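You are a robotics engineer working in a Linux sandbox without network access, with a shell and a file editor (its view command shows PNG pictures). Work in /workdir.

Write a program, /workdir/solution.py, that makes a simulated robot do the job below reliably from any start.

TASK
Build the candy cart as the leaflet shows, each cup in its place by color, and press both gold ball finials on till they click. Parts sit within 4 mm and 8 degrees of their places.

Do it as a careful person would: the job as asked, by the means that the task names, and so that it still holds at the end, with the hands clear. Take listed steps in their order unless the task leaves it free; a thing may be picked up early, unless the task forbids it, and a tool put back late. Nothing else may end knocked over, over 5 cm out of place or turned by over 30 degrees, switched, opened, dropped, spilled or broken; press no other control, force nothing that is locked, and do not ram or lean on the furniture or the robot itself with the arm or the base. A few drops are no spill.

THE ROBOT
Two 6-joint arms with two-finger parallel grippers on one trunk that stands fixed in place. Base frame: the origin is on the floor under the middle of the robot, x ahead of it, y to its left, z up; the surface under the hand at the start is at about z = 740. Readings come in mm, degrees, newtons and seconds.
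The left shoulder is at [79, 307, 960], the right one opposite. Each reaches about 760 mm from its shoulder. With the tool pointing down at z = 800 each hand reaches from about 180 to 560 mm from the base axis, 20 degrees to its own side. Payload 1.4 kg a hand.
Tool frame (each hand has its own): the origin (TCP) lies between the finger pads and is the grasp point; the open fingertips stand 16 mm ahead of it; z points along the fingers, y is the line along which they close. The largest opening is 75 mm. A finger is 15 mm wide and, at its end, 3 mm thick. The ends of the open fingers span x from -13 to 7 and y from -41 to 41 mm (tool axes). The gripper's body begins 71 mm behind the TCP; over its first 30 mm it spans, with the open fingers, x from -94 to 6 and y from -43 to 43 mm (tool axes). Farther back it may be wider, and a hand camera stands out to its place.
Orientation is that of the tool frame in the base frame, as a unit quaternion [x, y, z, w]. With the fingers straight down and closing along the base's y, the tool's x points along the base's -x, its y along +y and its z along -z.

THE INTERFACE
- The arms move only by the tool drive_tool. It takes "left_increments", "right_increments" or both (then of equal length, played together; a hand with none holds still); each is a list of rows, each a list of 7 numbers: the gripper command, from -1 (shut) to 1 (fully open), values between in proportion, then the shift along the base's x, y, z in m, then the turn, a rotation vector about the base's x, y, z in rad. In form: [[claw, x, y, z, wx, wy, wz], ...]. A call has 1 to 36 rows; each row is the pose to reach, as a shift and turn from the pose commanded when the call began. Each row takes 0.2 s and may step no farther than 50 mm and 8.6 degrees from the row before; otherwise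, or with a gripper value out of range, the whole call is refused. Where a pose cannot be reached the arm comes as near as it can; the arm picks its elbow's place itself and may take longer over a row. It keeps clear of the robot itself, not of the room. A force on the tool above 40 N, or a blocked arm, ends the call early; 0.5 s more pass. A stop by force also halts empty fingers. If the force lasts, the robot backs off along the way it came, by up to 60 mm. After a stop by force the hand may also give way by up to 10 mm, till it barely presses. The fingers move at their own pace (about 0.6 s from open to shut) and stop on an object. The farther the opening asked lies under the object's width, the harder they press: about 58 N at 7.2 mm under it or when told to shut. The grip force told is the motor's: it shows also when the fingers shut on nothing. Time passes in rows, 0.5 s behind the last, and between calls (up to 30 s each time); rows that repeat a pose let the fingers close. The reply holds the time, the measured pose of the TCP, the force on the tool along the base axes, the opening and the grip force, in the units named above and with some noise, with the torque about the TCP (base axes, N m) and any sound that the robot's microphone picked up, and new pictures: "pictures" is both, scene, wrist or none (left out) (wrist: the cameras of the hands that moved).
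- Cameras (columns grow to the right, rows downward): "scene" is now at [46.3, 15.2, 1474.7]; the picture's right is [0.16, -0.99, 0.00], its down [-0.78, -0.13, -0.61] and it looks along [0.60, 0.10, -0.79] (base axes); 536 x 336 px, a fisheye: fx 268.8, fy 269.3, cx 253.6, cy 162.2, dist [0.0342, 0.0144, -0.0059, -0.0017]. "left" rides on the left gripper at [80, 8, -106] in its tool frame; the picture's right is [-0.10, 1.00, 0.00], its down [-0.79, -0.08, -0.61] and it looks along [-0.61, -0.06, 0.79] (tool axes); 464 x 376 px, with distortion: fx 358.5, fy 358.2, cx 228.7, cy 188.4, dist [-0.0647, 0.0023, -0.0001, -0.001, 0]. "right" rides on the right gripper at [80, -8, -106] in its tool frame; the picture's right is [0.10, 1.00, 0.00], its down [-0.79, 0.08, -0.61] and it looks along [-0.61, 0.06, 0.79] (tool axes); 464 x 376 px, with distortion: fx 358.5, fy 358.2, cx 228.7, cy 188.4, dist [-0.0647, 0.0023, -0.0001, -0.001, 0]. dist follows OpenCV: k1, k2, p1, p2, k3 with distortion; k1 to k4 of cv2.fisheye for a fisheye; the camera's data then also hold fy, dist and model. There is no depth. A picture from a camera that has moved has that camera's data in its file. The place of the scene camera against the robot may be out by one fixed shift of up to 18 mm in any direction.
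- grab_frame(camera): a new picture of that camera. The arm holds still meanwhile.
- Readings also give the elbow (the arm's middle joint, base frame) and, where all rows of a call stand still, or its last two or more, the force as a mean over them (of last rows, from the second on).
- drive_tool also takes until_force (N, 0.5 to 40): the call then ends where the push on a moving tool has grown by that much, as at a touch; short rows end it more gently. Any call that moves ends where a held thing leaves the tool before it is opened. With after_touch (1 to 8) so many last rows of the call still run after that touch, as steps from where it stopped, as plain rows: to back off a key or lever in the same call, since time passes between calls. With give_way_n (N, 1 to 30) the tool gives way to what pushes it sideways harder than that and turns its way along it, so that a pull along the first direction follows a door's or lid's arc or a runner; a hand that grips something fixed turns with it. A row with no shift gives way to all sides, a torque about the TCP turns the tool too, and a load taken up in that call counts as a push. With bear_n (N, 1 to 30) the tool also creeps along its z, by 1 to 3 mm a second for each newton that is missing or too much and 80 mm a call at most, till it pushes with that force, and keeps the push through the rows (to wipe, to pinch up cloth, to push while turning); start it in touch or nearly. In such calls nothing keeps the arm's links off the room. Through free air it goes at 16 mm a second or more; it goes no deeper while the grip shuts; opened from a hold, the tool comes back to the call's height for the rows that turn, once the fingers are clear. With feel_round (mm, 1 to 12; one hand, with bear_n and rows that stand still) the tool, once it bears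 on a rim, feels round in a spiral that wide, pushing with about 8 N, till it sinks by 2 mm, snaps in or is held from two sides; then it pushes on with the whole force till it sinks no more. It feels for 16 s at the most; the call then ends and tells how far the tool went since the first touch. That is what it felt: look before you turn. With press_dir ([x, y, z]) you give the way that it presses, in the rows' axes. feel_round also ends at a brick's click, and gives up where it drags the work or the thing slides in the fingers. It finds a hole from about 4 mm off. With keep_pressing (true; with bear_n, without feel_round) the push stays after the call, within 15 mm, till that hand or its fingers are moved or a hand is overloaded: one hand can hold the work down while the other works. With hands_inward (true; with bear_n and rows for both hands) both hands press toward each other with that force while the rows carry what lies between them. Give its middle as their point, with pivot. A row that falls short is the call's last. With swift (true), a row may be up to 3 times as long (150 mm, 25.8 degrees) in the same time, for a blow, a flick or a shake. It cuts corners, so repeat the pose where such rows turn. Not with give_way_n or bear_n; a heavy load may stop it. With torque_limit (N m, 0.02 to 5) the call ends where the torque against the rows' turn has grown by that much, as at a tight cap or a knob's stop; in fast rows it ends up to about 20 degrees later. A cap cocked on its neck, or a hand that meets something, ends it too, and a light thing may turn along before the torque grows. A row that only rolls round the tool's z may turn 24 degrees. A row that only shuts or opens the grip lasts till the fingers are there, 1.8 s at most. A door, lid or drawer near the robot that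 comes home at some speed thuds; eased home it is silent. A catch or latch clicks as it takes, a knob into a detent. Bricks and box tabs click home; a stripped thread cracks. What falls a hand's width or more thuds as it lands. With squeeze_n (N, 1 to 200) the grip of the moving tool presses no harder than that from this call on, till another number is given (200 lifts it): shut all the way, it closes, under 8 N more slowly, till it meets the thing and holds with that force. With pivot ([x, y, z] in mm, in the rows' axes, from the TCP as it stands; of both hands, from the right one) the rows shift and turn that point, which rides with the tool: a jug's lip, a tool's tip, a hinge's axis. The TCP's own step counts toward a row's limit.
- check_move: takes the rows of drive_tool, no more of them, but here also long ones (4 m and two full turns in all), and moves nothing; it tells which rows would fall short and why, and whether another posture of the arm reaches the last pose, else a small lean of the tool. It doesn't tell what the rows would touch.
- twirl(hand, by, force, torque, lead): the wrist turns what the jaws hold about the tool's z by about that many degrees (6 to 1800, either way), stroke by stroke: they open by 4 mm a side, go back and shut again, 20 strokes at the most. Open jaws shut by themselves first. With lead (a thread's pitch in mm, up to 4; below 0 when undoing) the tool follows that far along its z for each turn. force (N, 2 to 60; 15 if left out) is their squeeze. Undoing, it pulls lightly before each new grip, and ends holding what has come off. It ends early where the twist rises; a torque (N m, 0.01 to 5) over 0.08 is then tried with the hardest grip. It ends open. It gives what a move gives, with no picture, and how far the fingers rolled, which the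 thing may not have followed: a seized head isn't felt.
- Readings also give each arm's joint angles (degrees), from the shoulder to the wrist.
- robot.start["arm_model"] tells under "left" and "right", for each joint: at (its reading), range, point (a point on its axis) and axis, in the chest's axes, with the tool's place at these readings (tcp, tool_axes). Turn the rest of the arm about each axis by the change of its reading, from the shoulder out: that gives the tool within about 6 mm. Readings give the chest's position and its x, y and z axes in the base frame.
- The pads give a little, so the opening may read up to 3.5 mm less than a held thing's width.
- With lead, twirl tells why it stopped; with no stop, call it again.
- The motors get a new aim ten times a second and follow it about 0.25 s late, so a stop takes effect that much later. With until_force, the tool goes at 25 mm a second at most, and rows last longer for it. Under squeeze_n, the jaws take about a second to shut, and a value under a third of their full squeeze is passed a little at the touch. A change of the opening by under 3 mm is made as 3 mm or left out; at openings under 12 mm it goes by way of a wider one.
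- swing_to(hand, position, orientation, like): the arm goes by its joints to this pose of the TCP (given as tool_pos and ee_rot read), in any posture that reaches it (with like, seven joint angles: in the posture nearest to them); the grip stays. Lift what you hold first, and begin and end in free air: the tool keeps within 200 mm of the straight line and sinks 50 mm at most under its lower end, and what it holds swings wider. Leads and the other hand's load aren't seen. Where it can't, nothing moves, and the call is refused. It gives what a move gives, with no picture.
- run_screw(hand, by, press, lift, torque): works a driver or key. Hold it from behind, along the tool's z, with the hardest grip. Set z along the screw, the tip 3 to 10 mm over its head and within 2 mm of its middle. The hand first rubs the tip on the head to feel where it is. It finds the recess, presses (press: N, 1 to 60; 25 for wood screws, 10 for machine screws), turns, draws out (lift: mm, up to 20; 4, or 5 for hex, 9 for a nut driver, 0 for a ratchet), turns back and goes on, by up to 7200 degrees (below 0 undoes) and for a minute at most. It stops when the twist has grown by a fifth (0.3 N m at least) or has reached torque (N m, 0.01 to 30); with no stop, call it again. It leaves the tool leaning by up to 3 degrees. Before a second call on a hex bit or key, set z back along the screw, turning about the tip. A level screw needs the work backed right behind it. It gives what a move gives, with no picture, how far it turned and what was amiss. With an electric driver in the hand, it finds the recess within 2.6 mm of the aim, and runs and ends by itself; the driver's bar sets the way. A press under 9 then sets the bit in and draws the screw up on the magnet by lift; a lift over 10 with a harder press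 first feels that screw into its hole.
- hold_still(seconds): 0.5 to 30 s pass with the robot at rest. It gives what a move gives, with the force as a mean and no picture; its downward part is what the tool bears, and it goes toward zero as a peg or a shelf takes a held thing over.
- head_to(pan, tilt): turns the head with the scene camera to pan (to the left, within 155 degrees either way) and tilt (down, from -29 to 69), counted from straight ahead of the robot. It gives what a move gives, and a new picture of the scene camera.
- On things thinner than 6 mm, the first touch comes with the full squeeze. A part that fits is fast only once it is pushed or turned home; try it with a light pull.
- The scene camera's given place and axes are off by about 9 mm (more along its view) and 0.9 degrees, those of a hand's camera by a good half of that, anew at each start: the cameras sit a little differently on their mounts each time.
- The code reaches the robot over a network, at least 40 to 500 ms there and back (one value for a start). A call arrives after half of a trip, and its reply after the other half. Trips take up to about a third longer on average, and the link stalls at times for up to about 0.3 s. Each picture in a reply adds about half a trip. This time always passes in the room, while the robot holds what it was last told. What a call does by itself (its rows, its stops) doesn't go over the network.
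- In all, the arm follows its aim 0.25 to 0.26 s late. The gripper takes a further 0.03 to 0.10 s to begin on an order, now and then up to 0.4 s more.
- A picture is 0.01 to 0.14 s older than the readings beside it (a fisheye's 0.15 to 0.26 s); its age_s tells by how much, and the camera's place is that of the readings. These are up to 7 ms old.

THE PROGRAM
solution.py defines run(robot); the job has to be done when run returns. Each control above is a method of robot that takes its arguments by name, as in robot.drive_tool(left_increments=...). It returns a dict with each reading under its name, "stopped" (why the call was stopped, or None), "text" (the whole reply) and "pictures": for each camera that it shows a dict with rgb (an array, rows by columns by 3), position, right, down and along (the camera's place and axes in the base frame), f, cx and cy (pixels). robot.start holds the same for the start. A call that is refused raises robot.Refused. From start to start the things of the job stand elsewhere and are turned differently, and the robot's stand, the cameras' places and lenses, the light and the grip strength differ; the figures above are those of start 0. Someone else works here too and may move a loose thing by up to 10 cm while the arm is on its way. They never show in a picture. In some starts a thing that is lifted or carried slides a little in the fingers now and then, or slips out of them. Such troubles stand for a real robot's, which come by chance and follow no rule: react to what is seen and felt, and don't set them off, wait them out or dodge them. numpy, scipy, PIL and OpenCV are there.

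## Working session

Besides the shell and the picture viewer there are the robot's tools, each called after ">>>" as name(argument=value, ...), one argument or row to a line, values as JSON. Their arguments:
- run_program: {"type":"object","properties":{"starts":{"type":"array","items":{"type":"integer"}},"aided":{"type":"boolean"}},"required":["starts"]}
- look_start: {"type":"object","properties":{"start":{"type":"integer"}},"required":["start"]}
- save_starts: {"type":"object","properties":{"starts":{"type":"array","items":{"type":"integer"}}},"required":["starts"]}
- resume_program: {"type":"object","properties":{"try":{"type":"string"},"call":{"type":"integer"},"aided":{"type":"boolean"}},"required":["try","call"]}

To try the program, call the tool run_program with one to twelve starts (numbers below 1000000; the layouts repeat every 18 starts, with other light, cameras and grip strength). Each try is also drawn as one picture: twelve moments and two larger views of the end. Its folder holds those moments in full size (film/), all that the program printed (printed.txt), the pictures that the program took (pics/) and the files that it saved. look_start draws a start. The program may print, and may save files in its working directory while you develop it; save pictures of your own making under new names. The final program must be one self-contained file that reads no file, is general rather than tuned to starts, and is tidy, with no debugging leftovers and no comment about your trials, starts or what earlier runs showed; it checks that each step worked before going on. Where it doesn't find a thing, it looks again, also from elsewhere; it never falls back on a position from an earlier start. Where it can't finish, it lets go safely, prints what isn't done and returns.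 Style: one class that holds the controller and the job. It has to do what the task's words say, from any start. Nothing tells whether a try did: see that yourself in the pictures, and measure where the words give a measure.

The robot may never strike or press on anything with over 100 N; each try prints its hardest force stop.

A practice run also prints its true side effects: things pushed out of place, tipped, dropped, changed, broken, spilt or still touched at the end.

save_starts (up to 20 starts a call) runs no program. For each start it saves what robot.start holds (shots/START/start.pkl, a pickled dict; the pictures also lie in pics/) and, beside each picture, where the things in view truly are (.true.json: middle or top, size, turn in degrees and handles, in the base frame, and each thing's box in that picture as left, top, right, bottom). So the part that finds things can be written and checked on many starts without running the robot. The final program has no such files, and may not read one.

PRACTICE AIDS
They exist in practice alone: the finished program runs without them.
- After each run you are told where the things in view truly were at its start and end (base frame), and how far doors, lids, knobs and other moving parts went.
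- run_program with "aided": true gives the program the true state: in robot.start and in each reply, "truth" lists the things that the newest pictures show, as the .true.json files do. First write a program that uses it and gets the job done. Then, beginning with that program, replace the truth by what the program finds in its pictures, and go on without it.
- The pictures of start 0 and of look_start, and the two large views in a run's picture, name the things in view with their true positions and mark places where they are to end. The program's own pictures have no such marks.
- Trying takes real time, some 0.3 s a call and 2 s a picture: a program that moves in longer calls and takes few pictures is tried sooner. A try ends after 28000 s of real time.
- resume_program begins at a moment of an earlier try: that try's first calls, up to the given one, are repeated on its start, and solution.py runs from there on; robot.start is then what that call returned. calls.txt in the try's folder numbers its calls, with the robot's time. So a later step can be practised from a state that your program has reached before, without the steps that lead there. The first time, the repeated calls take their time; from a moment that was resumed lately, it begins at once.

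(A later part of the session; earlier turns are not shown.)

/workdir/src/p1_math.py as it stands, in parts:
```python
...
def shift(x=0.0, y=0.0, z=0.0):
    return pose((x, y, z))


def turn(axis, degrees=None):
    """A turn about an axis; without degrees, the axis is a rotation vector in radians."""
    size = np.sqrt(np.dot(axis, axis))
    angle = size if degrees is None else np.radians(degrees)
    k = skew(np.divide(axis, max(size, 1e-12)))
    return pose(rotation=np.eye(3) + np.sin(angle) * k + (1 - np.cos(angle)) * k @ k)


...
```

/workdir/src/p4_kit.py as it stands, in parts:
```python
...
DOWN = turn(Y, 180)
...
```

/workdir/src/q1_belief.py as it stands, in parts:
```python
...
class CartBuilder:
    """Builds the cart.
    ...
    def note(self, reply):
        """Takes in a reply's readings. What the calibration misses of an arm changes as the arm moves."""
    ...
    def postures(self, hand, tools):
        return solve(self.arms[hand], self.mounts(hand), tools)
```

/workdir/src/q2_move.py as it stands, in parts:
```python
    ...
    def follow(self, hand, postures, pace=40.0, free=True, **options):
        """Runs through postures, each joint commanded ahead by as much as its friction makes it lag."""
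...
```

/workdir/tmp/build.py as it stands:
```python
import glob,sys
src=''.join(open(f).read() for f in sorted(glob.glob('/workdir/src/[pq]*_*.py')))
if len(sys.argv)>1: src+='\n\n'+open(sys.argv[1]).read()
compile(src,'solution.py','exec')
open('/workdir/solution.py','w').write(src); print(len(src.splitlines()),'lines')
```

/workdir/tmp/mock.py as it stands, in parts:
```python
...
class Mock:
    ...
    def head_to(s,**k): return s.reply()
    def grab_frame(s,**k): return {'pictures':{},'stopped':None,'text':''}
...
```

View /workdir/tmp/a.png

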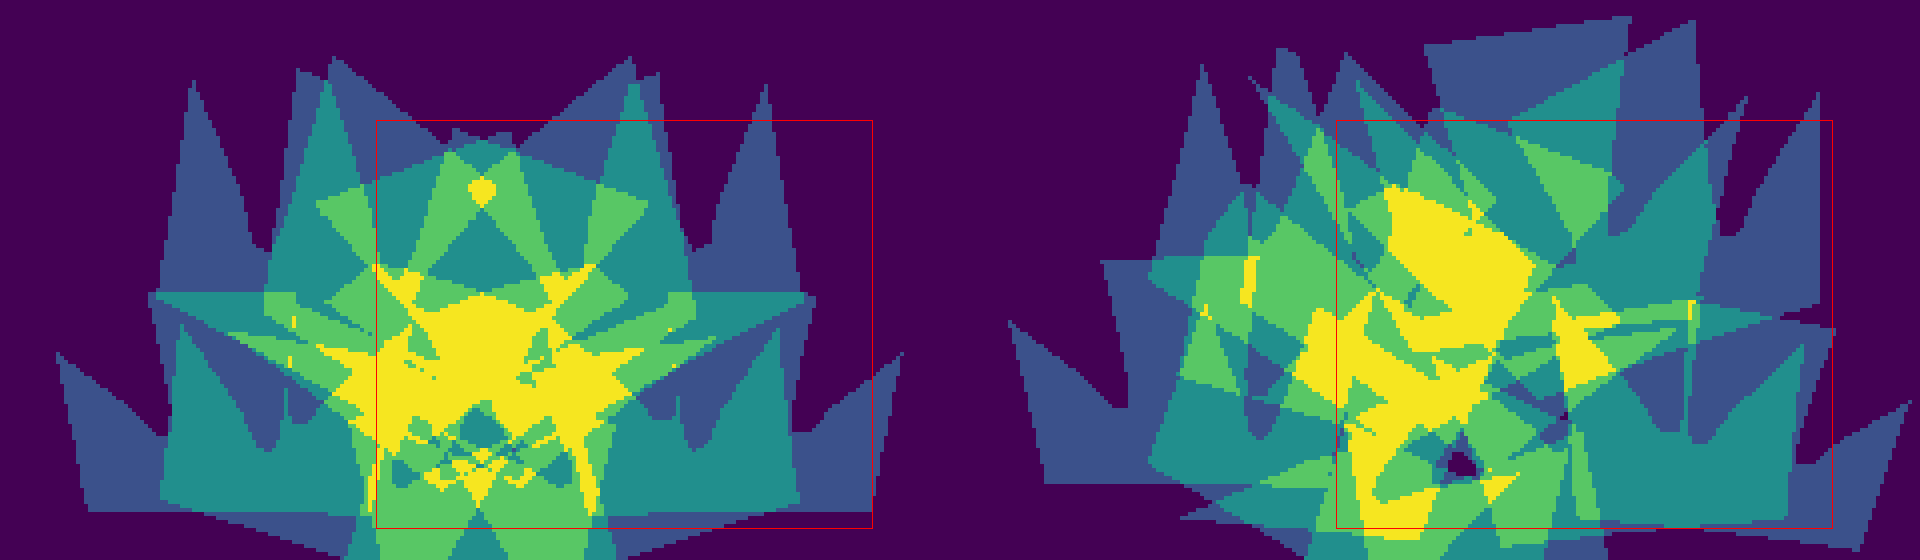

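View /workdir/runs/015_start0/film.png

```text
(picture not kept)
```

```bash
cd /workdir/tmp; cat > x_survey.py <<'E'
def stance(arm, side, swing, reach, height, tilt, lean=0, roll=0):
    return shift(*arm.foot[:2]) @ turn(Z, -side * swing) @ shift(reach, 0, height) @ turn(X, side*lean) @ turn(Y, -tilt) @ DOWN @ turn(Z, side * roll)
PARK=(-60,230,990,0)
SURVEY={'left':[(-5,260,935,-15,0,0),(10,365,965,0,-8,20),(42,380,960,0,10,-15),(66,290,935,-12,0,10),(33,230,935,-18,-8,-10)],
'right':[(-25,225,935,-18,0,10),(-15,370,965,0,-8,20),(18,400,950,2,0,-20),(48,380,960,0,10,10),(62,260,935,-15,0,10),(22,200,935,-20,0,-20)]}
def run(robot):
    import pickle
    b=CartBuilder(robot); log=[]
    try:
        for side,h in ((1,'left'),(-1,'right')):
            q,room=b.postures(h,stance(b.arms[h],side,*PARK)); b.follow(h,q)
        log.append(b.note(robot.head_to(pan=0,tilt=55)))
        for side,h in ((1,'left'),(-1,'right')):
            for s in SURVEY[h]+[PARK]:
                q,room=b.postures(h,stance(b.arms[h],side,*s)); assert room[0]>0,(s,room)
                r=b.follow(h,q)
                if r['halted']: print('halted',h,s,r['text'])
                if s!=PARK: log.append({**r,**robot.grab_frame(camera=h)})
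        for side,h in ((1,'left'),(-1,'right')): b.follow(h,b.postures(h,stance(b.arms[h],side,-100,230,990,0))[0])
        robot.head_to(pan=0,tilt=-25)
    finally:
        pickle.dump((robot.start,log),open('log.pkl','wb'))
E
python3 build.py x_survey.py; python3 mock.py 0 7; rm -rf log.pkl ../runs/015*
```

```text
861 lines
0 19 152
7 19 155
```

>>> run_program(
  starts=[0,1,2,3,4,5,6,7,8],
  aided=true,
)

```text
start 0: the program ran to its end; ended at 47 s after 30 calls; force stops 0; side effects: none; picture: runs/016_start0/film.png
truly, at the start (base frame, mm): plywood cart deck middle [369.0, 17.0, 784.0], turned -103.0 degrees; pink cart wheel middle [245.0, 357.0, 791.0], turned -90.0 degrees; white scalloped rail middle [305.0, 305.0, 765.0], turned -90.0 degrees; white cart upright middle [430.0, 350.0, 817.0], turned -90.0 degrees; pink cart wheel middle [245.0, 253.0, 791.0], turned -90.0 degrees; white scalloped rail middle [365.0, 305.0, 765.0], turned -90.0 degrees; white cart upright middle [430.0, 260.0, 817.0], turned -90.0 degrees; teal candy cup middle [408.0, -195.0, 757.0], turned -49.0 degrees; orange candy cup middle [380.0, -367.0, 757.0], turned -97.0 degrees; purple candy cup middle [329.0, -220.0, 757.0], turned 15.0 degrees; striped canopy middle [573.0, -253.0, 759.0], turned -75.0 degrees; candy chalkboard middle [235.0, -237.0, 784.0], turned -90.0 degrees; cart handle middle [225.0, 70.0, 761.0], turned 0.0 degrees; gold ball finial middle [246.0, -349.0, 751.0], turned -81.0 degrees; gold ball finial middle [269.0, -411.0, 751.0], turned -25.0 degrees; striped paper balloon middle [430.0, 675.0, 813.0], turned -90.0 degrees
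truly, at the end (base frame, mm): plywood cart deck middle [369.0, 17.0, 784.0], turned -103.0 degrees; pink cart wheel middle [245.0, 357.0, 791.0], turned -90.0 degrees; white scalloped rail middle [305.0, 305.0, 765.0], turned -90.0 degrees; pink cart wheel middle [245.0, 253.0, 791.0], turned -90.0 degrees; white scalloped rail middle [365.0, 305.0, 765.0], turned -90.0 degrees; white cart upright middle [430.0, 260.0, 817.0], turned -90.0 degrees; purple candy cup middle [329.0, -220.0, 757.0], turned 15.0 degrees; cart handle middle [225.0, 70.0, 761.0], turned 0.0 degrees; white bearing disc middle [235.0, -695.0, 744.0], turned -90.0 degrees

start 1: the program ran to its end; ended at 45 s after 30 calls; force stops 0; side effects: none; picture: runs/016_start1/film.png
truly, at the start (base frame, mm): plywood cart deck middle [393.0, 106.0, 784.0], turned -91.0 degrees; pink cart wheel middle [295.0, 407.0, 791.0], turned -90.0 degrees; white scalloped rail middle [355.0, 355.0, 765.0], turned -90.0 degrees; white cart upright middle [480.0, 400.0, 817.0], turned -90.0 degrees; pink cart wheel middle [295.0, 303.0, 791.0], turned -90.0 degrees; gold axle pin middle [277.0, -374.0, 754.0], turned -107.0 degrees; white scalloped rail middle [415.0, 355.0, 765.0], turned -90.0 degrees; white cart upright middle [480.0, 310.0, 817.0], turned -90.0 degrees; teal candy cup middle [454.0, -96.0, 757.0], turned 171.0 degrees; orange candy cup middle [345.0, -407.0, 757.0], turned -4.0 degrees; purple candy cup middle [385.0, -152.0, 757.0], turned 66.0 degrees; striped canopy middle [489.0, -258.0, 759.0], turned -90.0 degrees; candy chalkboard middle [285.0, -187.0, 784.0], turned -90.0 degrees; cart handle middle [275.0, 120.0, 761.0], turned 0.0 degrees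; gold ball finial middle [264.0, -280.0, 751.0], turned 135.0 degrees; gold ball finial middle [390.0, -308.0, 751.0], turned 133.0 degrees
truly, at the end (base frame, mm): plywood cart deck middle [393.0, 106.0, 784.0], turned -91.0 degrees; gold axle pin middle [229.0, 13.0, 754.0], turned 73.0 degrees; white scalloped rail middle [355.0, 355.0, 765.0], turned -90.0 degrees; pink cart wheel middle [295.0, 303.0, 791.0], turned -90.0 degrees; white scalloped rail middle [415.0, 355.0, 765.0], turned -90.0 degrees; teal candy cup middle [454.0, -96.0, 757.0], turned 171.0 degrees; cart handle middle [275.0, 120.0, 761.0], turned 0.0 degrees; white bearing disc middle [285.0, -645.0, 744.0], turned -90.0 degrees

start 2: the program ran to its end; ended at 49 s after 30 calls; force stops 0; side effects: none; picture: runs/016_start2/film.png
truly, at the start (base frame, mm): plywood cart deck middle [651.0, 12.0, 784.0], turned 94.0 degrees; pink cart wheel middle [395.0, 357.0, 791.0], turned -90.0 degrees; gold axle pin middle [539.0, 68.0, 754.0], turned 94.0 degrees; white scalloped rail middle [455.0, 305.0, 765.0], turned -90.0 degrees; white cart upright middle [580.0, 350.0, 817.0], turned -90.0 degrees; pink cart wheel middle [395.0, 253.0, 791.0], turned -90.0 degrees; white scalloped rail middle [515.0, 305.0, 765.0], turned -90.0 degrees; white cart upright middle [580.0, 260.0, 817.0], turned -90.0 degrees; teal candy cup middle [427.0, -162.0, 757.0], turned -14.0 degrees; orange candy cup middle [514.0, -409.0, 757.0], turned -120.0 degrees; purple candy cup middle [667.0, -198.0, 757.0], turned 81.0 degrees; striped canopy middle [762.0, -320.0, 759.0], turned -176.0 degrees; candy chalkboard middle [385.0, -237.0, 784.0], turned -90.0 degrees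; cart handle middle [375.0, 70.0, 761.0], turned 0.0 degrees; gold ball finial middle [437.0, -305.0, 751.0], turned 79.0 degrees; gold ball finial middle [382.0, -484.0, 751.0], turned 129.0 degrees
truly, at the end (base frame, mm): pink cart wheel middle [395.0, 357.0, 791.0], turned -90.0 degrees; pink cart wheel middle [395.0, 253.0, 791.0], turned -90.0 degrees; gold axle pin middle [488.0, 3.0, 754.0], turned 11.0 degrees; candy chalkboard middle [385.0, -237.0, 784.0], turned -90.0 degrees; cart handle middle [375.0, 70.0, 761.0], turned 0.0 degrees

start 3: the program ran to its end; ended at 48 s after 30 calls; force stops 0; side effects: none; picture: runs/016_start3/film.png
truly, at the start (base frame, mm): plywood cart deck middle [502.0, 118.0, 784.0], turned -98.0 degrees; pink cart wheel middle [345.0, 407.0, 791.0], turned -90.0 degrees; white scalloped rail middle [405.0, 355.0, 765.0], turned -90.0 degrees; white cart upright middle [530.0, 400.0, 817.0], turned -90.0 degrees; pink cart wheel middle [345.0, 303.0, 791.0], turned -90.0 degrees; gold axle pin middle [286.0, -51.0, 754.0], turned 48.0 degrees; white scalloped rail middle [465.0, 355.0, 765.0], turned -90.0 degrees; white cart upright middle [530.0, 310.0, 817.0], turned -90.0 degrees; teal candy cup middle [402.0, -229.0, 757.0], turned -174.0 degrees; orange candy cup middle [476.0, -344.0, 757.0], turned 80.0 degrees; purple candy cup middle [407.0, -62.0, 757.0], turned 97.0 degrees; striped canopy middle [556.0, -175.0, 759.0], turned 91.0 degrees; candy chalkboard middle [335.0, -187.0, 784.0], turned -90.0 degrees; cart handle middle [325.0, 120.0, 761.0], turned 0.0 degrees; gold ball finial middle [363.0, -290.0, 751.0], turned 41.0 degrees; gold ball finial middle [313.0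, -348.0, 751.0], turned 1.0 degrees
truly, at the end (base frame, mm): plywood cart deck middle [502.0, 118.0, 784.0], turned -98.0 degrees; white scalloped rail middle [405.0, 355.0, 765.0], turned -90.0 degrees; pink cart wheel middle [345.0, 303.0, 791.0], turned -90.0 degrees; white scalloped rail middle [465.0, 355.0, 765.0], turned -90.0 degrees; purple candy cup middle [407.0, -62.0, 757.0], turned 97.0 degrees; candy chalkboard middle [335.0, -187.0, 784.0], turned -90.0 degrees; cart handle middle [325.0, 120.0, 761.0], turned 0.0 degrees; white bearing disc middle [335.0, -645.0, 744.0], turned -90.0 degrees

start 4: the program ran to its end; ended at 46 s after 30 calls; force stops 0; side effects: none; picture: runs/016_start4/film.png
truly, at the start (base frame, mm): plywood cart deck middle [500.0, 157.0, 784.0], turned -90.0 degrees; pink cart wheel middle [345.0, 457.0, 791.0], turned -90.0 degrees; gold axle pin middle [598.0, -44.0, 754.0], turned 90.0 degrees; white scalloped rail middle [405.0, 405.0, 765.0], turned -90.0 degrees; white cart upright middle [530.0, 450.0, 817.0], turned -90.0 degrees; pink cart wheel middle [345.0, 353.0, 791.0], turned -90.0 degrees; gold axle pin middle [366.0, 125.0, 754.0], turned -94.0 degrees; white scalloped rail middle [465.0, 405.0, 765.0], turned -90.0 degrees; white cart upright middle [530.0, 360.0, 817.0], turned -90.0 degrees; teal candy cup middle [381.0, -216.0, 757.0], turned 129.0 degrees; orange candy cup middle [394.0, -353.0, 757.0], turned -144.0 degrees; purple candy cup middle [473.0, -27.0, 757.0], turned 33.0 degrees; striped canopy middle [525.0, -199.0, 759.0], turned -92.0 degrees; candy chalkboard middle [335.0, -137.0, 784.0], turned -90.0 degrees; cart handle middle [325.0, 170.0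, 761.0], turned 0.0 degrees; gold ball finial middle [292.0, -238.0, 751.0], turned -135.0 degrees
truly, at the end (base frame, mm): plywood cart deck middle [500.0, 157.0, 784.0], turned -90.0 degrees; pink cart wheel middle [345.0, 353.0, 791.0], turned -90.0 degrees; gold axle pin middle [366.0, 125.0, 754.0], turned -94.0 degrees; purple candy cup middle [473.0, -27.0, 757.0], turned 33.0 degrees; striped canopy middle [525.0, -199.0, 759.0], turned -92.0 degrees; cart handle middle [325.0, 170.0, 761.0], turned 0.0 degrees

start 5: the program ran to its end; ended at 47 s after 30 calls; force stops 0; side effects: none; picture: runs/016_start5/film.png
truly, at the start (base frame, mm): plywood cart deck middle [514.0, 76.0, 784.0], turned 95.0 degrees; pink cart wheel middle [345.0, 357.0, 791.0], turned -90.0 degrees; gold axle pin middle [443.0, -410.0, 754.0], turned -1.0 degrees; white scalloped rail middle [405.0, 305.0, 765.0], turned -90.0 degrees; white cart upright middle [530.0, 350.0, 817.0], turned -90.0 degrees; pink cart wheel middle [345.0, 253.0, 791.0], turned -90.0 degrees; gold axle pin middle [439.0, -108.0, 754.0], turned 94.0 degrees; white scalloped rail middle [465.0, 305.0, 765.0], turned -90.0 degrees; teal candy cup middle [400.0, -207.0, 757.0], turned 79.0 degrees; orange candy cup middle [451.0, -287.0, 757.0], turned 16.0 degrees; purple candy cup middle [491.0, -194.0, 757.0], turned 1.0 degrees; striped canopy middle [590.0, -282.0, 759.0], turned 90.0 degrees; candy chalkboard middle [335.0, -237.0, 784.0], turned -90.0 degrees; cart handle middle [325.0, 70.0, 761.0], turned 0.0 degrees; gold ball finial middle [302.0, -321.0, 751.0], turned -78.0 degrees; gold ball finial middle [301.0, -470.0, 751.0], turned 46.0 degrees
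truly, at the end (base frame, mm): plywood cart deck middle [514.0, 76.0, 784.0], turned 95.0 degrees; pink cart wheel middle [345.0, 357.0, 791.0], turned -90.0 degrees; white scalloped rail middle [405.0, 305.0, 765.0], turned -90.0 degrees; pink cart wheel middle [345.0, 253.0, 791.0], turned -90.0 degrees; white scalloped rail middle [465.0, 305.0, 765.0], turned -90.0 degrees; cart handle middle [325.0, 70.0, 761.0], turned 0.0 degrees

start 6: the program ran to its end; ended at 52 s after 30 calls; force stops 0; side effects: none; picture: runs/016_start6/film.png
truly, at the start (base frame, mm): plywood cart deck middle [527.0, 103.0, 784.0], turned 112.0 degrees; pink cart wheel middle [345.0, 407.0, 791.0], turned -90.0 degrees; white scalloped rail middle [405.0, 355.0, 765.0], turned -90.0 degrees; white cart upright middle [530.0, 400.0, 817.0], turned -90.0 degrees; pink cart wheel middle [345.0, 303.0, 791.0], turned -90.0 degrees; white scalloped rail middle [465.0, 355.0, 765.0], turned -90.0 degrees; white cart upright middle [530.0, 310.0, 817.0], turned -90.0 degrees; teal candy cup middle [460.0, -206.0, 757.0], turned -98.0 degrees; orange candy cup middle [319.0, -354.0, 757.0], turned 97.0 degrees; purple candy cup middle [416.0, -131.0, 757.0], turned -53.0 degrees; striped canopy middle [722.0, -284.0, 759.0], turned -32.0 degrees; candy chalkboard middle [335.0, -187.0, 784.0], turned -90.0 degrees; cart handle middle [325.0, 120.0, 761.0], turned 0.0 degrees; gold ball finial middle [456.0, -262.0, 751.0], turned 10.0 degrees; gold ball finial middle [351.0, -248.0, 751.0], turned -45.0 degrees; white bearing disc middle [335.0, -645.0, 744.0], turned -90.0 degrees
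truly, at the end (base frame, mm): plywood cart deck middle [527.0, 103.0, 784.0], turned 112.0 degrees; white scalloped rail middle [405.0, 355.0, 765.0], turned -90.0 degrees; pink cart wheel middle [345.0, 303.0, 791.0], turned -90.0 degrees; white scalloped rail middle [465.0, 355.0, 765.0], turned -90.0 degrees; candy chalkboard middle [335.0, -187.0, 784.0], turned -90.0 degrees; cart handle middle [325.0, 120.0, 761.0], turned 0.0 degrees

start 7: the program ran to its end; ended at 48 s after 30 calls; force stops 0; side effects: none; picture: runs/016_start7/film.png
truly, at the start (base frame, mm): plywood cart deck middle [510.0, 89.0, 784.0], turned -86.0 degrees; pink cart wheel middle [345.0, 407.0, 791.0], turned -90.0 degrees; gold axle pin middle [452.0, -128.0, 754.0], turned -169.0 degrees; white scalloped rail middle [405.0, 355.0, 765.0], turned -90.0 degrees; white cart upright middle [530.0, 400.0, 817.0], turned -90.0 degrees; pink cart wheel middle [345.0, 303.0, 791.0], turned -90.0 degrees; gold axle pin middle [482.0, -110.0, 754.0], turned 104.0 degrees; white scalloped rail middle [465.0, 355.0, 765.0], turned -90.0 degrees; white cart upright middle [530.0, 310.0, 817.0], turned -90.0 degrees; teal candy cup middle [438.0, -204.0, 757.0], turned -152.0 degrees; orange candy cup middle [473.0, -351.0, 757.0], turned -58.0 degrees; purple candy cup middle [312.0, -11.0, 757.0], turned 85.0 degrees; striped canopy middle [606.0, -246.0, 759.0], turned -80.0 degrees; candy chalkboard middle [335.0, -187.0, 784.0], turned -90.0 degrees; cart handle middle [325.0, 120.0, 761.0], turned 0.0 degrees; gold ball finial middle [290.0, -193.0, 751.0], turned -108.0 degrees
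truly, at the end (base frame, mm): plywood cart deck middle [510.0, 89.0, 784.0], turned -86.0 degrees; white scalloped rail middle [405.0, 355.0, 765.0], turned -90.0 degrees; pink cart wheel middle [345.0, 303.0, 791.0], turned -90.0 degrees; white scalloped rail middle [465.0, 355.0, 765.0], turned -90.0 degrees; white cart upright middle [530.0, 310.0, 817.0], turned -90.0 degrees; teal candy cup middle [438.0, -204.0, 757.0], turned -152.0 degrees; cart handle middle [325.0, 120.0, 761.0], turned 0.0 degrees

start 8: the program ran to its end; ended at 55 s after 30 calls; force stops 0; side effects: none; picture: runs/016_start8/film.png
truly, at the start (base frame, mm): plywood cart deck middle [557.0, 121.0, 784.0], turned 99.0 degrees; pink cart wheel middle [395.0, 407.0, 791.0], turned -90.0 degrees; white scalloped rail middle [455.0, 355.0, 765.0], turned -90.0 degrees; white cart upright middle [580.0, 400.0, 817.0], turned -90.0 degrees; pink cart wheel middle [395.0, 303.0, 791.0], turned -90.0 degrees; gold axle pin middle [354.0, -347.0, 754.0], turned 47.0 degrees; white scalloped rail middle [515.0, 355.0, 765.0], turned -90.0 degrees; white cart upright middle [580.0, 310.0, 817.0], turned -90.0 degrees; teal candy cup middle [450.0, -255.0, 757.0], turned -80.0 degrees; orange candy cup middle [465.0, -377.0, 757.0], turned 107.0 degrees; purple candy cup middle [552.0, -118.0, 757.0], turned -99.0 degrees; striped canopy middle [684.0, -286.0, 759.0], turned -33.0 degrees; candy chalkboard middle [385.0, -187.0, 784.0], turned -90.0 degrees; cart handle middle [375.0, 120.0, 761.0], turned 0.0 degrees; gold ball finial middle [476.0, -178.0, 751.0], turned -58.0 degrees; gold ball finial middle [397.0, -298.0, 751.0], turned 176.0 degrees
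truly, at the end (base frame, mm): pink cart wheel middle [395.0, 303.0, 791.0], turned -90.0 degrees; candy chalkboard middle [385.0, -187.0, 784.0], turned -90.0 degrees; cart handle middle [375.0, 120.0, 761.0], turned 0.0 degrees
```

>>> run_program(
  starts=[9,10,11,12,13,14,15,16,17],
  aided=true,
)

```text
start 9: the program ran to its end; ended at 46 s after 30 calls; force stops 0; side effects: none; picture: runs/017_start9/film.png
truly, at the start (base frame, mm): plywood cart deck middle [596.0, 60.0, 784.0], turned -103.0 degrees; pink cart wheel middle [395.0, 357.0, 791.0], turned -90.0 degrees; gold axle pin middle [635.0, -118.0, 754.0], turned 130.0 degrees; white scalloped rail middle [455.0, 305.0, 765.0], turned -90.0 degrees; white cart upright middle [580.0, 350.0, 817.0], turned -90.0 degrees; pink cart wheel middle [395.0, 253.0, 791.0], turned -90.0 degrees; gold axle pin middle [519.0, -215.0, 754.0], turned 156.0 degrees; white scalloped rail middle [515.0, 305.0, 765.0], turned -90.0 degrees; white cart upright middle [580.0, 260.0, 817.0], turned -90.0 degrees; teal candy cup middle [472.0, -241.0, 757.0], turned -177.0 degrees; orange candy cup middle [484.0, -363.0, 757.0], turned 59.0 degrees; purple candy cup middle [444.0, -160.0, 757.0], turned -25.0 degrees; striped canopy middle [601.0, -275.0, 759.0], turned -90.0 degrees; candy chalkboard middle [385.0, -237.0, 784.0], turned -90.0 degrees; cart handle middle [375.0, 70.0, 761.0], turned 0.0 degrees; gold ball finial middle [407.0, -401.0, 751.0], turned 39.0 degrees
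truly, at the end (base frame, mm): white scalloped rail middle [455.0, 305.0, 765.0], turned -90.0 degrees; pink cart wheel middle [395.0, 253.0, 791.0], turned -90.0 degrees; candy chalkboard middle [385.0, -237.0, 784.0], turned -90.0 degrees; cart handle middle [375.0, 70.0, 761.0], turned 0.0 degrees

start 10: the program ran to its end; ended at 48 s after 30 calls; force stops 0; side effects: none; picture: runs/017_start10/film.png
truly, at the start (base frame, mm): plywood cart deck middle [518.0, 128.0, 784.0], turned -178.0 degrees; pink cart wheel middle [345.0, 407.0, 791.0], turned -90.0 degrees; gold axle pin middle [316.0, 0.0, 754.0], turned 72.0 degrees; white scalloped rail middle [405.0, 355.0, 765.0], turned -90.0 degrees; white cart upright middle [530.0, 400.0, 817.0], turned -90.0 degrees; pink cart wheel middle [345.0, 303.0, 791.0], turned -90.0 degrees; gold axle pin middle [522.0, 9.0, 754.0], turned -126.0 degrees; white scalloped rail middle [465.0, 355.0, 765.0], turned -90.0 degrees; white cart upright middle [530.0, 310.0, 817.0], turned -90.0 degrees; teal candy cup middle [410.0, -222.0, 757.0], turned -99.0 degrees; orange candy cup middle [540.0, -411.0, 757.0], turned -89.0 degrees; purple candy cup middle [413.0, -112.0, 757.0], turned -115.0 degrees; striped canopy middle [621.0, -252.0, 759.0], turned 11.0 degrees; candy chalkboard middle [335.0, -187.0, 784.0], turned -90.0 degrees; cart handle middle [325.0, 120.0, 761.0], turned 0.0 degrees; gold ball finial middle [426.0, -327.0, 751.0], turned -119.0 degrees
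truly, at the end (base frame, mm): plywood cart deck middle [518.0, 128.0, 784.0], turned -178.0 degrees; gold axle pin middle [316.0, 0.0, 754.0], turned 72.0 degrees; white scalloped rail middle [405.0, 355.0, 765.0], turned -90.0 degrees; pink cart wheel middle [345.0, 303.0, 791.0], turned -90.0 degrees; white scalloped rail middle [465.0, 355.0, 765.0], turned -90.0 degrees; cart handle middle [325.0, 120.0, 761.0], turned 0.0 degrees; gold ball finial middle [426.0, -327.0, 751.0], turned -119.0 degrees

start 11: the program ran to its end; ended at 60 s after 30 calls; force stops 0; side effects: none; picture: runs/017_start11/film.png
truly, at the start (base frame, mm): plywood cart deck middle [461.0, 125.0, 784.0], turned 88.0 degrees; pink cart wheel middle [345.0, 407.0, 791.0], turned -90.0 degrees; gold axle pin middle [373.0, -303.0, 754.0], turned 91.0 degrees; white scalloped rail middle [405.0, 355.0, 765.0], turned -90.0 degrees; white cart upright middle [530.0, 400.0, 817.0], turned -90.0 degrees; pink cart wheel middle [345.0, 303.0, 791.0], turned -90.0 degrees; gold axle pin middle [404.0, -382.0, 754.0], turned -86.0 degrees; white scalloped rail middle [465.0, 355.0, 765.0], turned -90.0 degrees; white cart upright middle [530.0, 310.0, 817.0], turned -90.0 degrees; teal candy cup middle [500.0, -264.0, 757.0], turned 90.0 degrees; orange candy cup middle [418.0, -331.0, 757.0], turned -177.0 degrees; purple candy cup middle [387.0, -99.0, 757.0], turned -46.0 degrees; striped canopy middle [604.0, -258.0, 759.0], turned 83.0 degrees; candy chalkboard middle [335.0, -187.0, 784.0], turned -90.0 degrees; cart handle middle [325.0, 120.0, 761.0], turned 0.0 degrees; gold ball finial middle [391.0, -208.0, 751.0], turned 168.0 degrees
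truly, at the end (base frame, mm): plywood cart deck middle [461.0, 125.0, 784.0], turned 88.0 degrees; white scalloped rail middle [405.0, 355.0, 765.0], turned -90.0 degrees; pink cart wheel middle [345.0, 303.0, 791.0], turned -90.0 degrees; white scalloped rail middle [465.0, 355.0, 765.0], turned -90.0 degrees; orange candy cup middle [418.0, -331.0, 757.0], turned -177.0 degrees; candy chalkboard middle [335.0, -187.0, 784.0], turned -90.0 degrees; cart handle middle [325.0, 120.0, 761.0], turned 0.0 degrees; white bearing disc middle [335.0, -645.0, 744.0], turned -90.0 degrees

start 12: the program ran to its end; ended at 56 s after 30 calls; force stops 0; side effects: none; picture: runs/017_start12/film.png
truly, at the start (base frame, mm): plywood cart deck middle [538.0, -17.0, 784.0], turned 69.0 degrees; pink cart wheel middle [395.0, 307.0, 791.0], turned -90.0 degrees; gold axle pin middle [445.0, -233.0, 754.0], turned 140.0 degrees; white scalloped rail middle [455.0, 255.0, 765.0], turned -90.0 degrees; white cart upright middle [580.0, 300.0, 817.0], turned -90.0 degrees; pink cart wheel middle [395.0, 203.0, 791.0], turned -90.0 degrees; gold axle pin middle [330.0, -339.0, 754.0], turned -137.0 degrees; white scalloped rail middle [515.0, 255.0, 765.0], turned -90.0 degrees; white cart upright middle [580.0, 210.0, 817.0], turned -90.0 degrees; teal candy cup middle [453.0, -341.0, 757.0], turned 77.0 degrees; orange candy cup middle [516.0, -475.0, 757.0], turned -173.0 degrees; purple candy cup middle [371.0, -136.0, 757.0], turned -112.0 degrees; striped canopy middle [615.0, -337.0, 759.0], turned -89.0 degrees; candy chalkboard middle [385.0, -287.0, 784.0], turned -90.0 degrees; cart handle middle [375.0, 20.0, 761.0], turned 0.0 degrees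; gold ball finial middle [394.0, -359.0, 751.0], turned 34.0 degrees
truly, at the end (base frame, mm): pink cart wheel middle [395.0, 307.0, 791.0], turned -90.0 degrees; white scalloped rail middle [455.0, 255.0, 765.0], turned -90.0 degrees; pink cart wheel middle [395.0, 203.0, 791.0], turned -90.0 degrees; cart handle middle [375.0, 20.0, 761.0], turned 0.0 degrees

start 13: the program ran to its end; ended at 57 s after 30 calls; force stops 0; side effects: none; picture: runs/017_start13/film.png
truly, at the start (base frame, mm): plywood cart deck middle [455.0, 129.0, 784.0], turned -2.0 degrees; pink cart wheel middle [295.0, 407.0, 791.0], turned -90.0 degrees; white scalloped rail middle [355.0, 355.0, 765.0], turned -90.0 degrees; white cart upright middle [480.0, 400.0, 817.0], turned -90.0 degrees; pink cart wheel middle [295.0, 303.0, 791.0], turned -90.0 degrees; gold axle pin middle [538.0, -7.0, 754.0], turned 117.0 degrees; white scalloped rail middle [415.0, 355.0, 765.0], turned -90.0 degrees; white cart upright middle [480.0, 310.0, 817.0], turned -90.0 degrees; teal candy cup middle [348.0, -242.0, 757.0], turned 60.0 degrees; orange candy cup middle [310.0, -327.0, 757.0], turned 157.0 degrees; purple candy cup middle [469.0, -29.0, 757.0], turned 77.0 degrees; striped canopy middle [518.0, -316.0, 759.0], turned 85.0 degrees; candy chalkboard middle [285.0, -187.0, 784.0], turned -90.0 degrees; cart handle middle [275.0, 120.0, 761.0], turned 0.0 degrees; gold ball finial middle [346.0, -159.0, 751.0], turned -98.0 degrees; gold ball finial middle [262.0, -250.0, 751.0], turned -178.0 degrees
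truly, at the end (base frame, mm): plywood cart deck middle [455.0, 129.0, 784.0], turned -2.0 degrees; white scalloped rail middle [355.0, 355.0, 765.0], turned -90.0 degrees; pink cart wheel middle [295.0, 303.0, 791.0], turned -90.0 degrees; white scalloped rail middle [415.0, 355.0, 765.0], turned -90.0 degrees; white cart upright middle [480.0, 310.0, 817.0], turned -90.0 degrees; teal candy cup middle [348.0, -242.0, 757.0], turned 60.0 degrees; purple candy cup middle [469.0, -29.0, 757.0], turned 77.0 degrees; cart handle middle [275.0, 120.0, 761.0], turned 0.0 degrees; white bearing disc middle [285.0, -645.0, 744.0], turned -90.0 degrees

start 14: the program ran to its end; ended at 56 s after 30 calls; force stops 0; side effects: none; picture: runs/017_start14/film.png
truly, at the start (base frame, mm): plywood cart deck middle [459.0, -8.0, 784.0], turned -28.0 degrees; pink cart wheel middle [295.0, 307.0, 791.0], turned -90.0 degrees; gold axle pin middle [261.0, -67.0, 754.0], turned -44.0 degrees; white scalloped rail middle [355.0, 255.0, 765.0], turned -90.0 degrees; white cart upright middle [480.0, 300.0, 817.0], turned -90.0 degrees; pink cart wheel middle [295.0, 203.0, 791.0], turned -90.0 degrees; gold axle pin middle [324.0, -198.0, 746.0], turned 92.0 degrees; white scalloped rail middle [415.0, 255.0, 765.0], turned -90.0 degrees; white cart upright middle [480.0, 210.0, 817.0], turned -90.0 degrees; teal candy cup middle [448.0, -279.0, 757.0], turned -89.0 degrees; orange candy cup middle [379.0, -482.0, 757.0], turned -7.0 degrees; purple candy cup middle [430.0, -192.0, 757.0], turned 21.0 degrees; striped canopy middle [573.0, -428.0, 759.0], turned 157.0 degrees; candy chalkboard middle [285.0, -287.0, 784.0], turned -90.0 degrees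; cart handle middle [275.0, 20.0, 761.0], turned 0.0 degrees; gold ball finial middle [319.0, -293.0, 751.0], turned 147.0 degrees
truly, at the end (base frame, mm): plywood cart deck middle [459.0, -8.0, 784.0], turned -28.0 degrees; pink cart wheel middle [295.0, 307.0, 791.0], turned -90.0 degrees; gold axle pin middle [261.0, -67.0, 754.0], turned -44.0 degrees; white scalloped rail middle [355.0, 255.0, 765.0], turned -90.0 degrees; pink cart wheel middle [295.0, 203.0, 791.0], turned -90.0 degrees; white scalloped rail middle [415.0, 255.0, 765.0], turned -90.0 degrees; purple candy cup middle [430.0, -192.0, 757.0], turned 21.0 degrees; cart handle middle [275.0, 20.0, 761.0], turned 0.0 degrees; white bearing disc middle [285.0, -745.0, 744.0], turned -90.0 degrees

start 15: the program ran to its end; ended at 46 s after 30 calls; force stops 0; side effects: none; picture: runs/017_start15/film.png
truly, at the start (base frame, mm): plywood cart deck middle [550.0, 145.0, 784.0], turned 86.0 degrees; pink cart wheel middle [395.0, 457.0, 791.0], turned -90.0 degrees; gold axle pin middle [427.0, 160.0, 754.0], turned 104.0 degrees; white scalloped rail middle [455.0, 405.0, 765.0], turned -90.0 degrees; white cart upright middle [580.0, 450.0, 817.0], turned -90.0 degrees; pink cart wheel middle [395.0, 353.0, 791.0], turned -90.0 degrees; white scalloped rail middle [515.0, 405.0, 765.0], turned -90.0 degrees; white cart upright middle [580.0, 360.0, 817.0], turned -90.0 degrees; teal candy cup middle [500.0, -210.0, 757.0], turned -106.0 degrees; orange candy cup middle [517.0, -311.0, 757.0], turned 18.0 degrees; purple candy cup middle [469.0, -106.0, 757.0], turned -141.0 degrees; striped canopy middle [654.0, -199.0, 759.0], turned -78.0 degrees; candy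 chalkboard middle [385.0, -137.0, 784.0], turned -90.0 degrees; cart handle middle [375.0, 170.0, 761.0], turned 0.0 degrees; gold ball finial middle [354.0, -187.0, 751.0], turned -169.0 degrees; gold ball finial middle [345.0, -330.0, 751.0], turned 56.0 degrees
truly, at the end (base frame, mm): gold axle pin middle [427.0, 160.0, 754.0], turned 104.0 degrees; gold axle pin middle [414.0, 28.0, 754.0], turned -23.0 degrees; candy chalkboard middle [385.0, -137.0, 784.0], turned -90.0 degrees; cart handle middle [375.0, 170.0, 761.0], turned 0.0 degrees

start 16: the program ran to its end; ended at 49 s after 30 calls; force stops 0; side effects: none; picture: runs/017_start16/film.png
truly, at the start (base frame, mm): plywood cart deck middle [565.0, 97.0, 784.0], turned -15.0 degrees; pink cart wheel middle [395.0, 407.0, 791.0], turned -90.0 degrees; gold axle pin middle [502.0, -251.0, 754.0], turned -38.0 degrees; white scalloped rail middle [455.0, 355.0, 765.0], turned -90.0 degrees; white cart upright middle [580.0, 400.0, 817.0], turned -90.0 degrees; pink cart wheel middle [395.0, 303.0, 791.0], turned -90.0 degrees; gold axle pin middle [353.0, -163.0, 754.0], turned 65.0 degrees; white scalloped rail middle [515.0, 355.0, 765.0], turned -90.0 degrees; teal candy cup middle [516.0, -168.0, 757.0], turned -87.0 degrees; orange candy cup middle [431.0, -391.0, 757.0], turned 105.0 degrees; purple candy cup middle [449.0, -137.0, 757.0], turned 69.0 degrees; striped canopy middle [612.0, -176.0, 759.0], turned 94.0 degrees; candy chalkboard middle [385.0, -187.0, 784.0], turned -90.0 degrees; cart handle middle [375.0, 120.0, 761.0], turned 0.0 degrees; gold ball finial middle [337.0, -248.0, 751.0], turned -102.0 degrees; gold ball finial middle [350.0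, -432.0, 751.0], turned -158.0 degrees
truly, at the end (base frame, mm): pink cart wheel middle [395.0, 303.0, 791.0], turned -90.0 degrees; candy chalkboard middle [385.0, -187.0, 784.0], turned -90.0 degrees; cart handle middle [375.0, 120.0, 761.0], turned 0.0 degrees; gold ball finial middle [337.0, -248.0, 751.0], turned -102.0 degrees

start 17: the program ran to its end; ended at 48 s after 30 calls; force stops 0; side effects: none; picture: runs/017_start17/film.png
truly, at the start (base frame, mm): plywood cart deck middle [375.0, 72.0, 784.0], turned 84.0 degrees; pink cart wheel middle [245.0, 357.0, 791.0], turned -90.0 degrees; gold axle pin middle [367.0, -258.0, 754.0], turned -11.0 degrees; white scalloped rail middle [305.0, 305.0, 765.0], turned -90.0 degrees; white cart upright middle [430.0, 350.0, 817.0], turned -90.0 degrees; pink cart wheel middle [245.0, 253.0, 791.0], turned -90.0 degrees; gold axle pin middle [243.0, -63.0, 754.0], turned -58.0 degrees; white scalloped rail middle [365.0, 305.0, 765.0], turned -90.0 degrees; white cart upright middle [430.0, 260.0, 817.0], turned -90.0 degrees; teal candy cup middle [311.0, -261.0, 757.0], turned 49.0 degrees; orange candy cup middle [353.0, -432.0, 757.0], turned 71.0 degrees; purple candy cup middle [350.0, -174.0, 757.0], turned -58.0 degrees; striped canopy middle [486.0, -278.0, 759.0], turned -99.0 degrees; candy chalkboard middle [235.0, -237.0, 784.0], turned -90.0 degrees; cart handle middle [225.0, 70.0, 761.0], turned 0.0 degrees; gold ball finial middle [279.0, -334.0, 751.0], turned -168.0 degrees
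truly, at the end (base frame, mm): plywood cart deck middle [375.0, 72.0, 784.0], turned 84.0 degrees; pink cart wheel middle [245.0, 357.0, 791.0], turned -90.0 degrees; white scalloped rail middle [305.0, 305.0, 765.0], turned -90.0 degrees; pink cart wheel middle [245.0, 253.0, 791.0], turned -90.0 degrees; gold axle pin middle [243.0, -63.0, 754.0], turned -58.0 degrees; white scalloped rail middle [365.0, 305.0, 765.0], turned -90.0 degrees; white cart upright middle [430.0, 260.0, 817.0], turned -90.0 degrees; teal candy cup middle [311.0, -261.0, 757.0], turned 49.0 degrees; cart handle middle [225.0, 70.0, 761.0], turned 0.0 degrees; white bearing disc middle [235.0, -695.0, 744.0], turned -90.0 degrees
```

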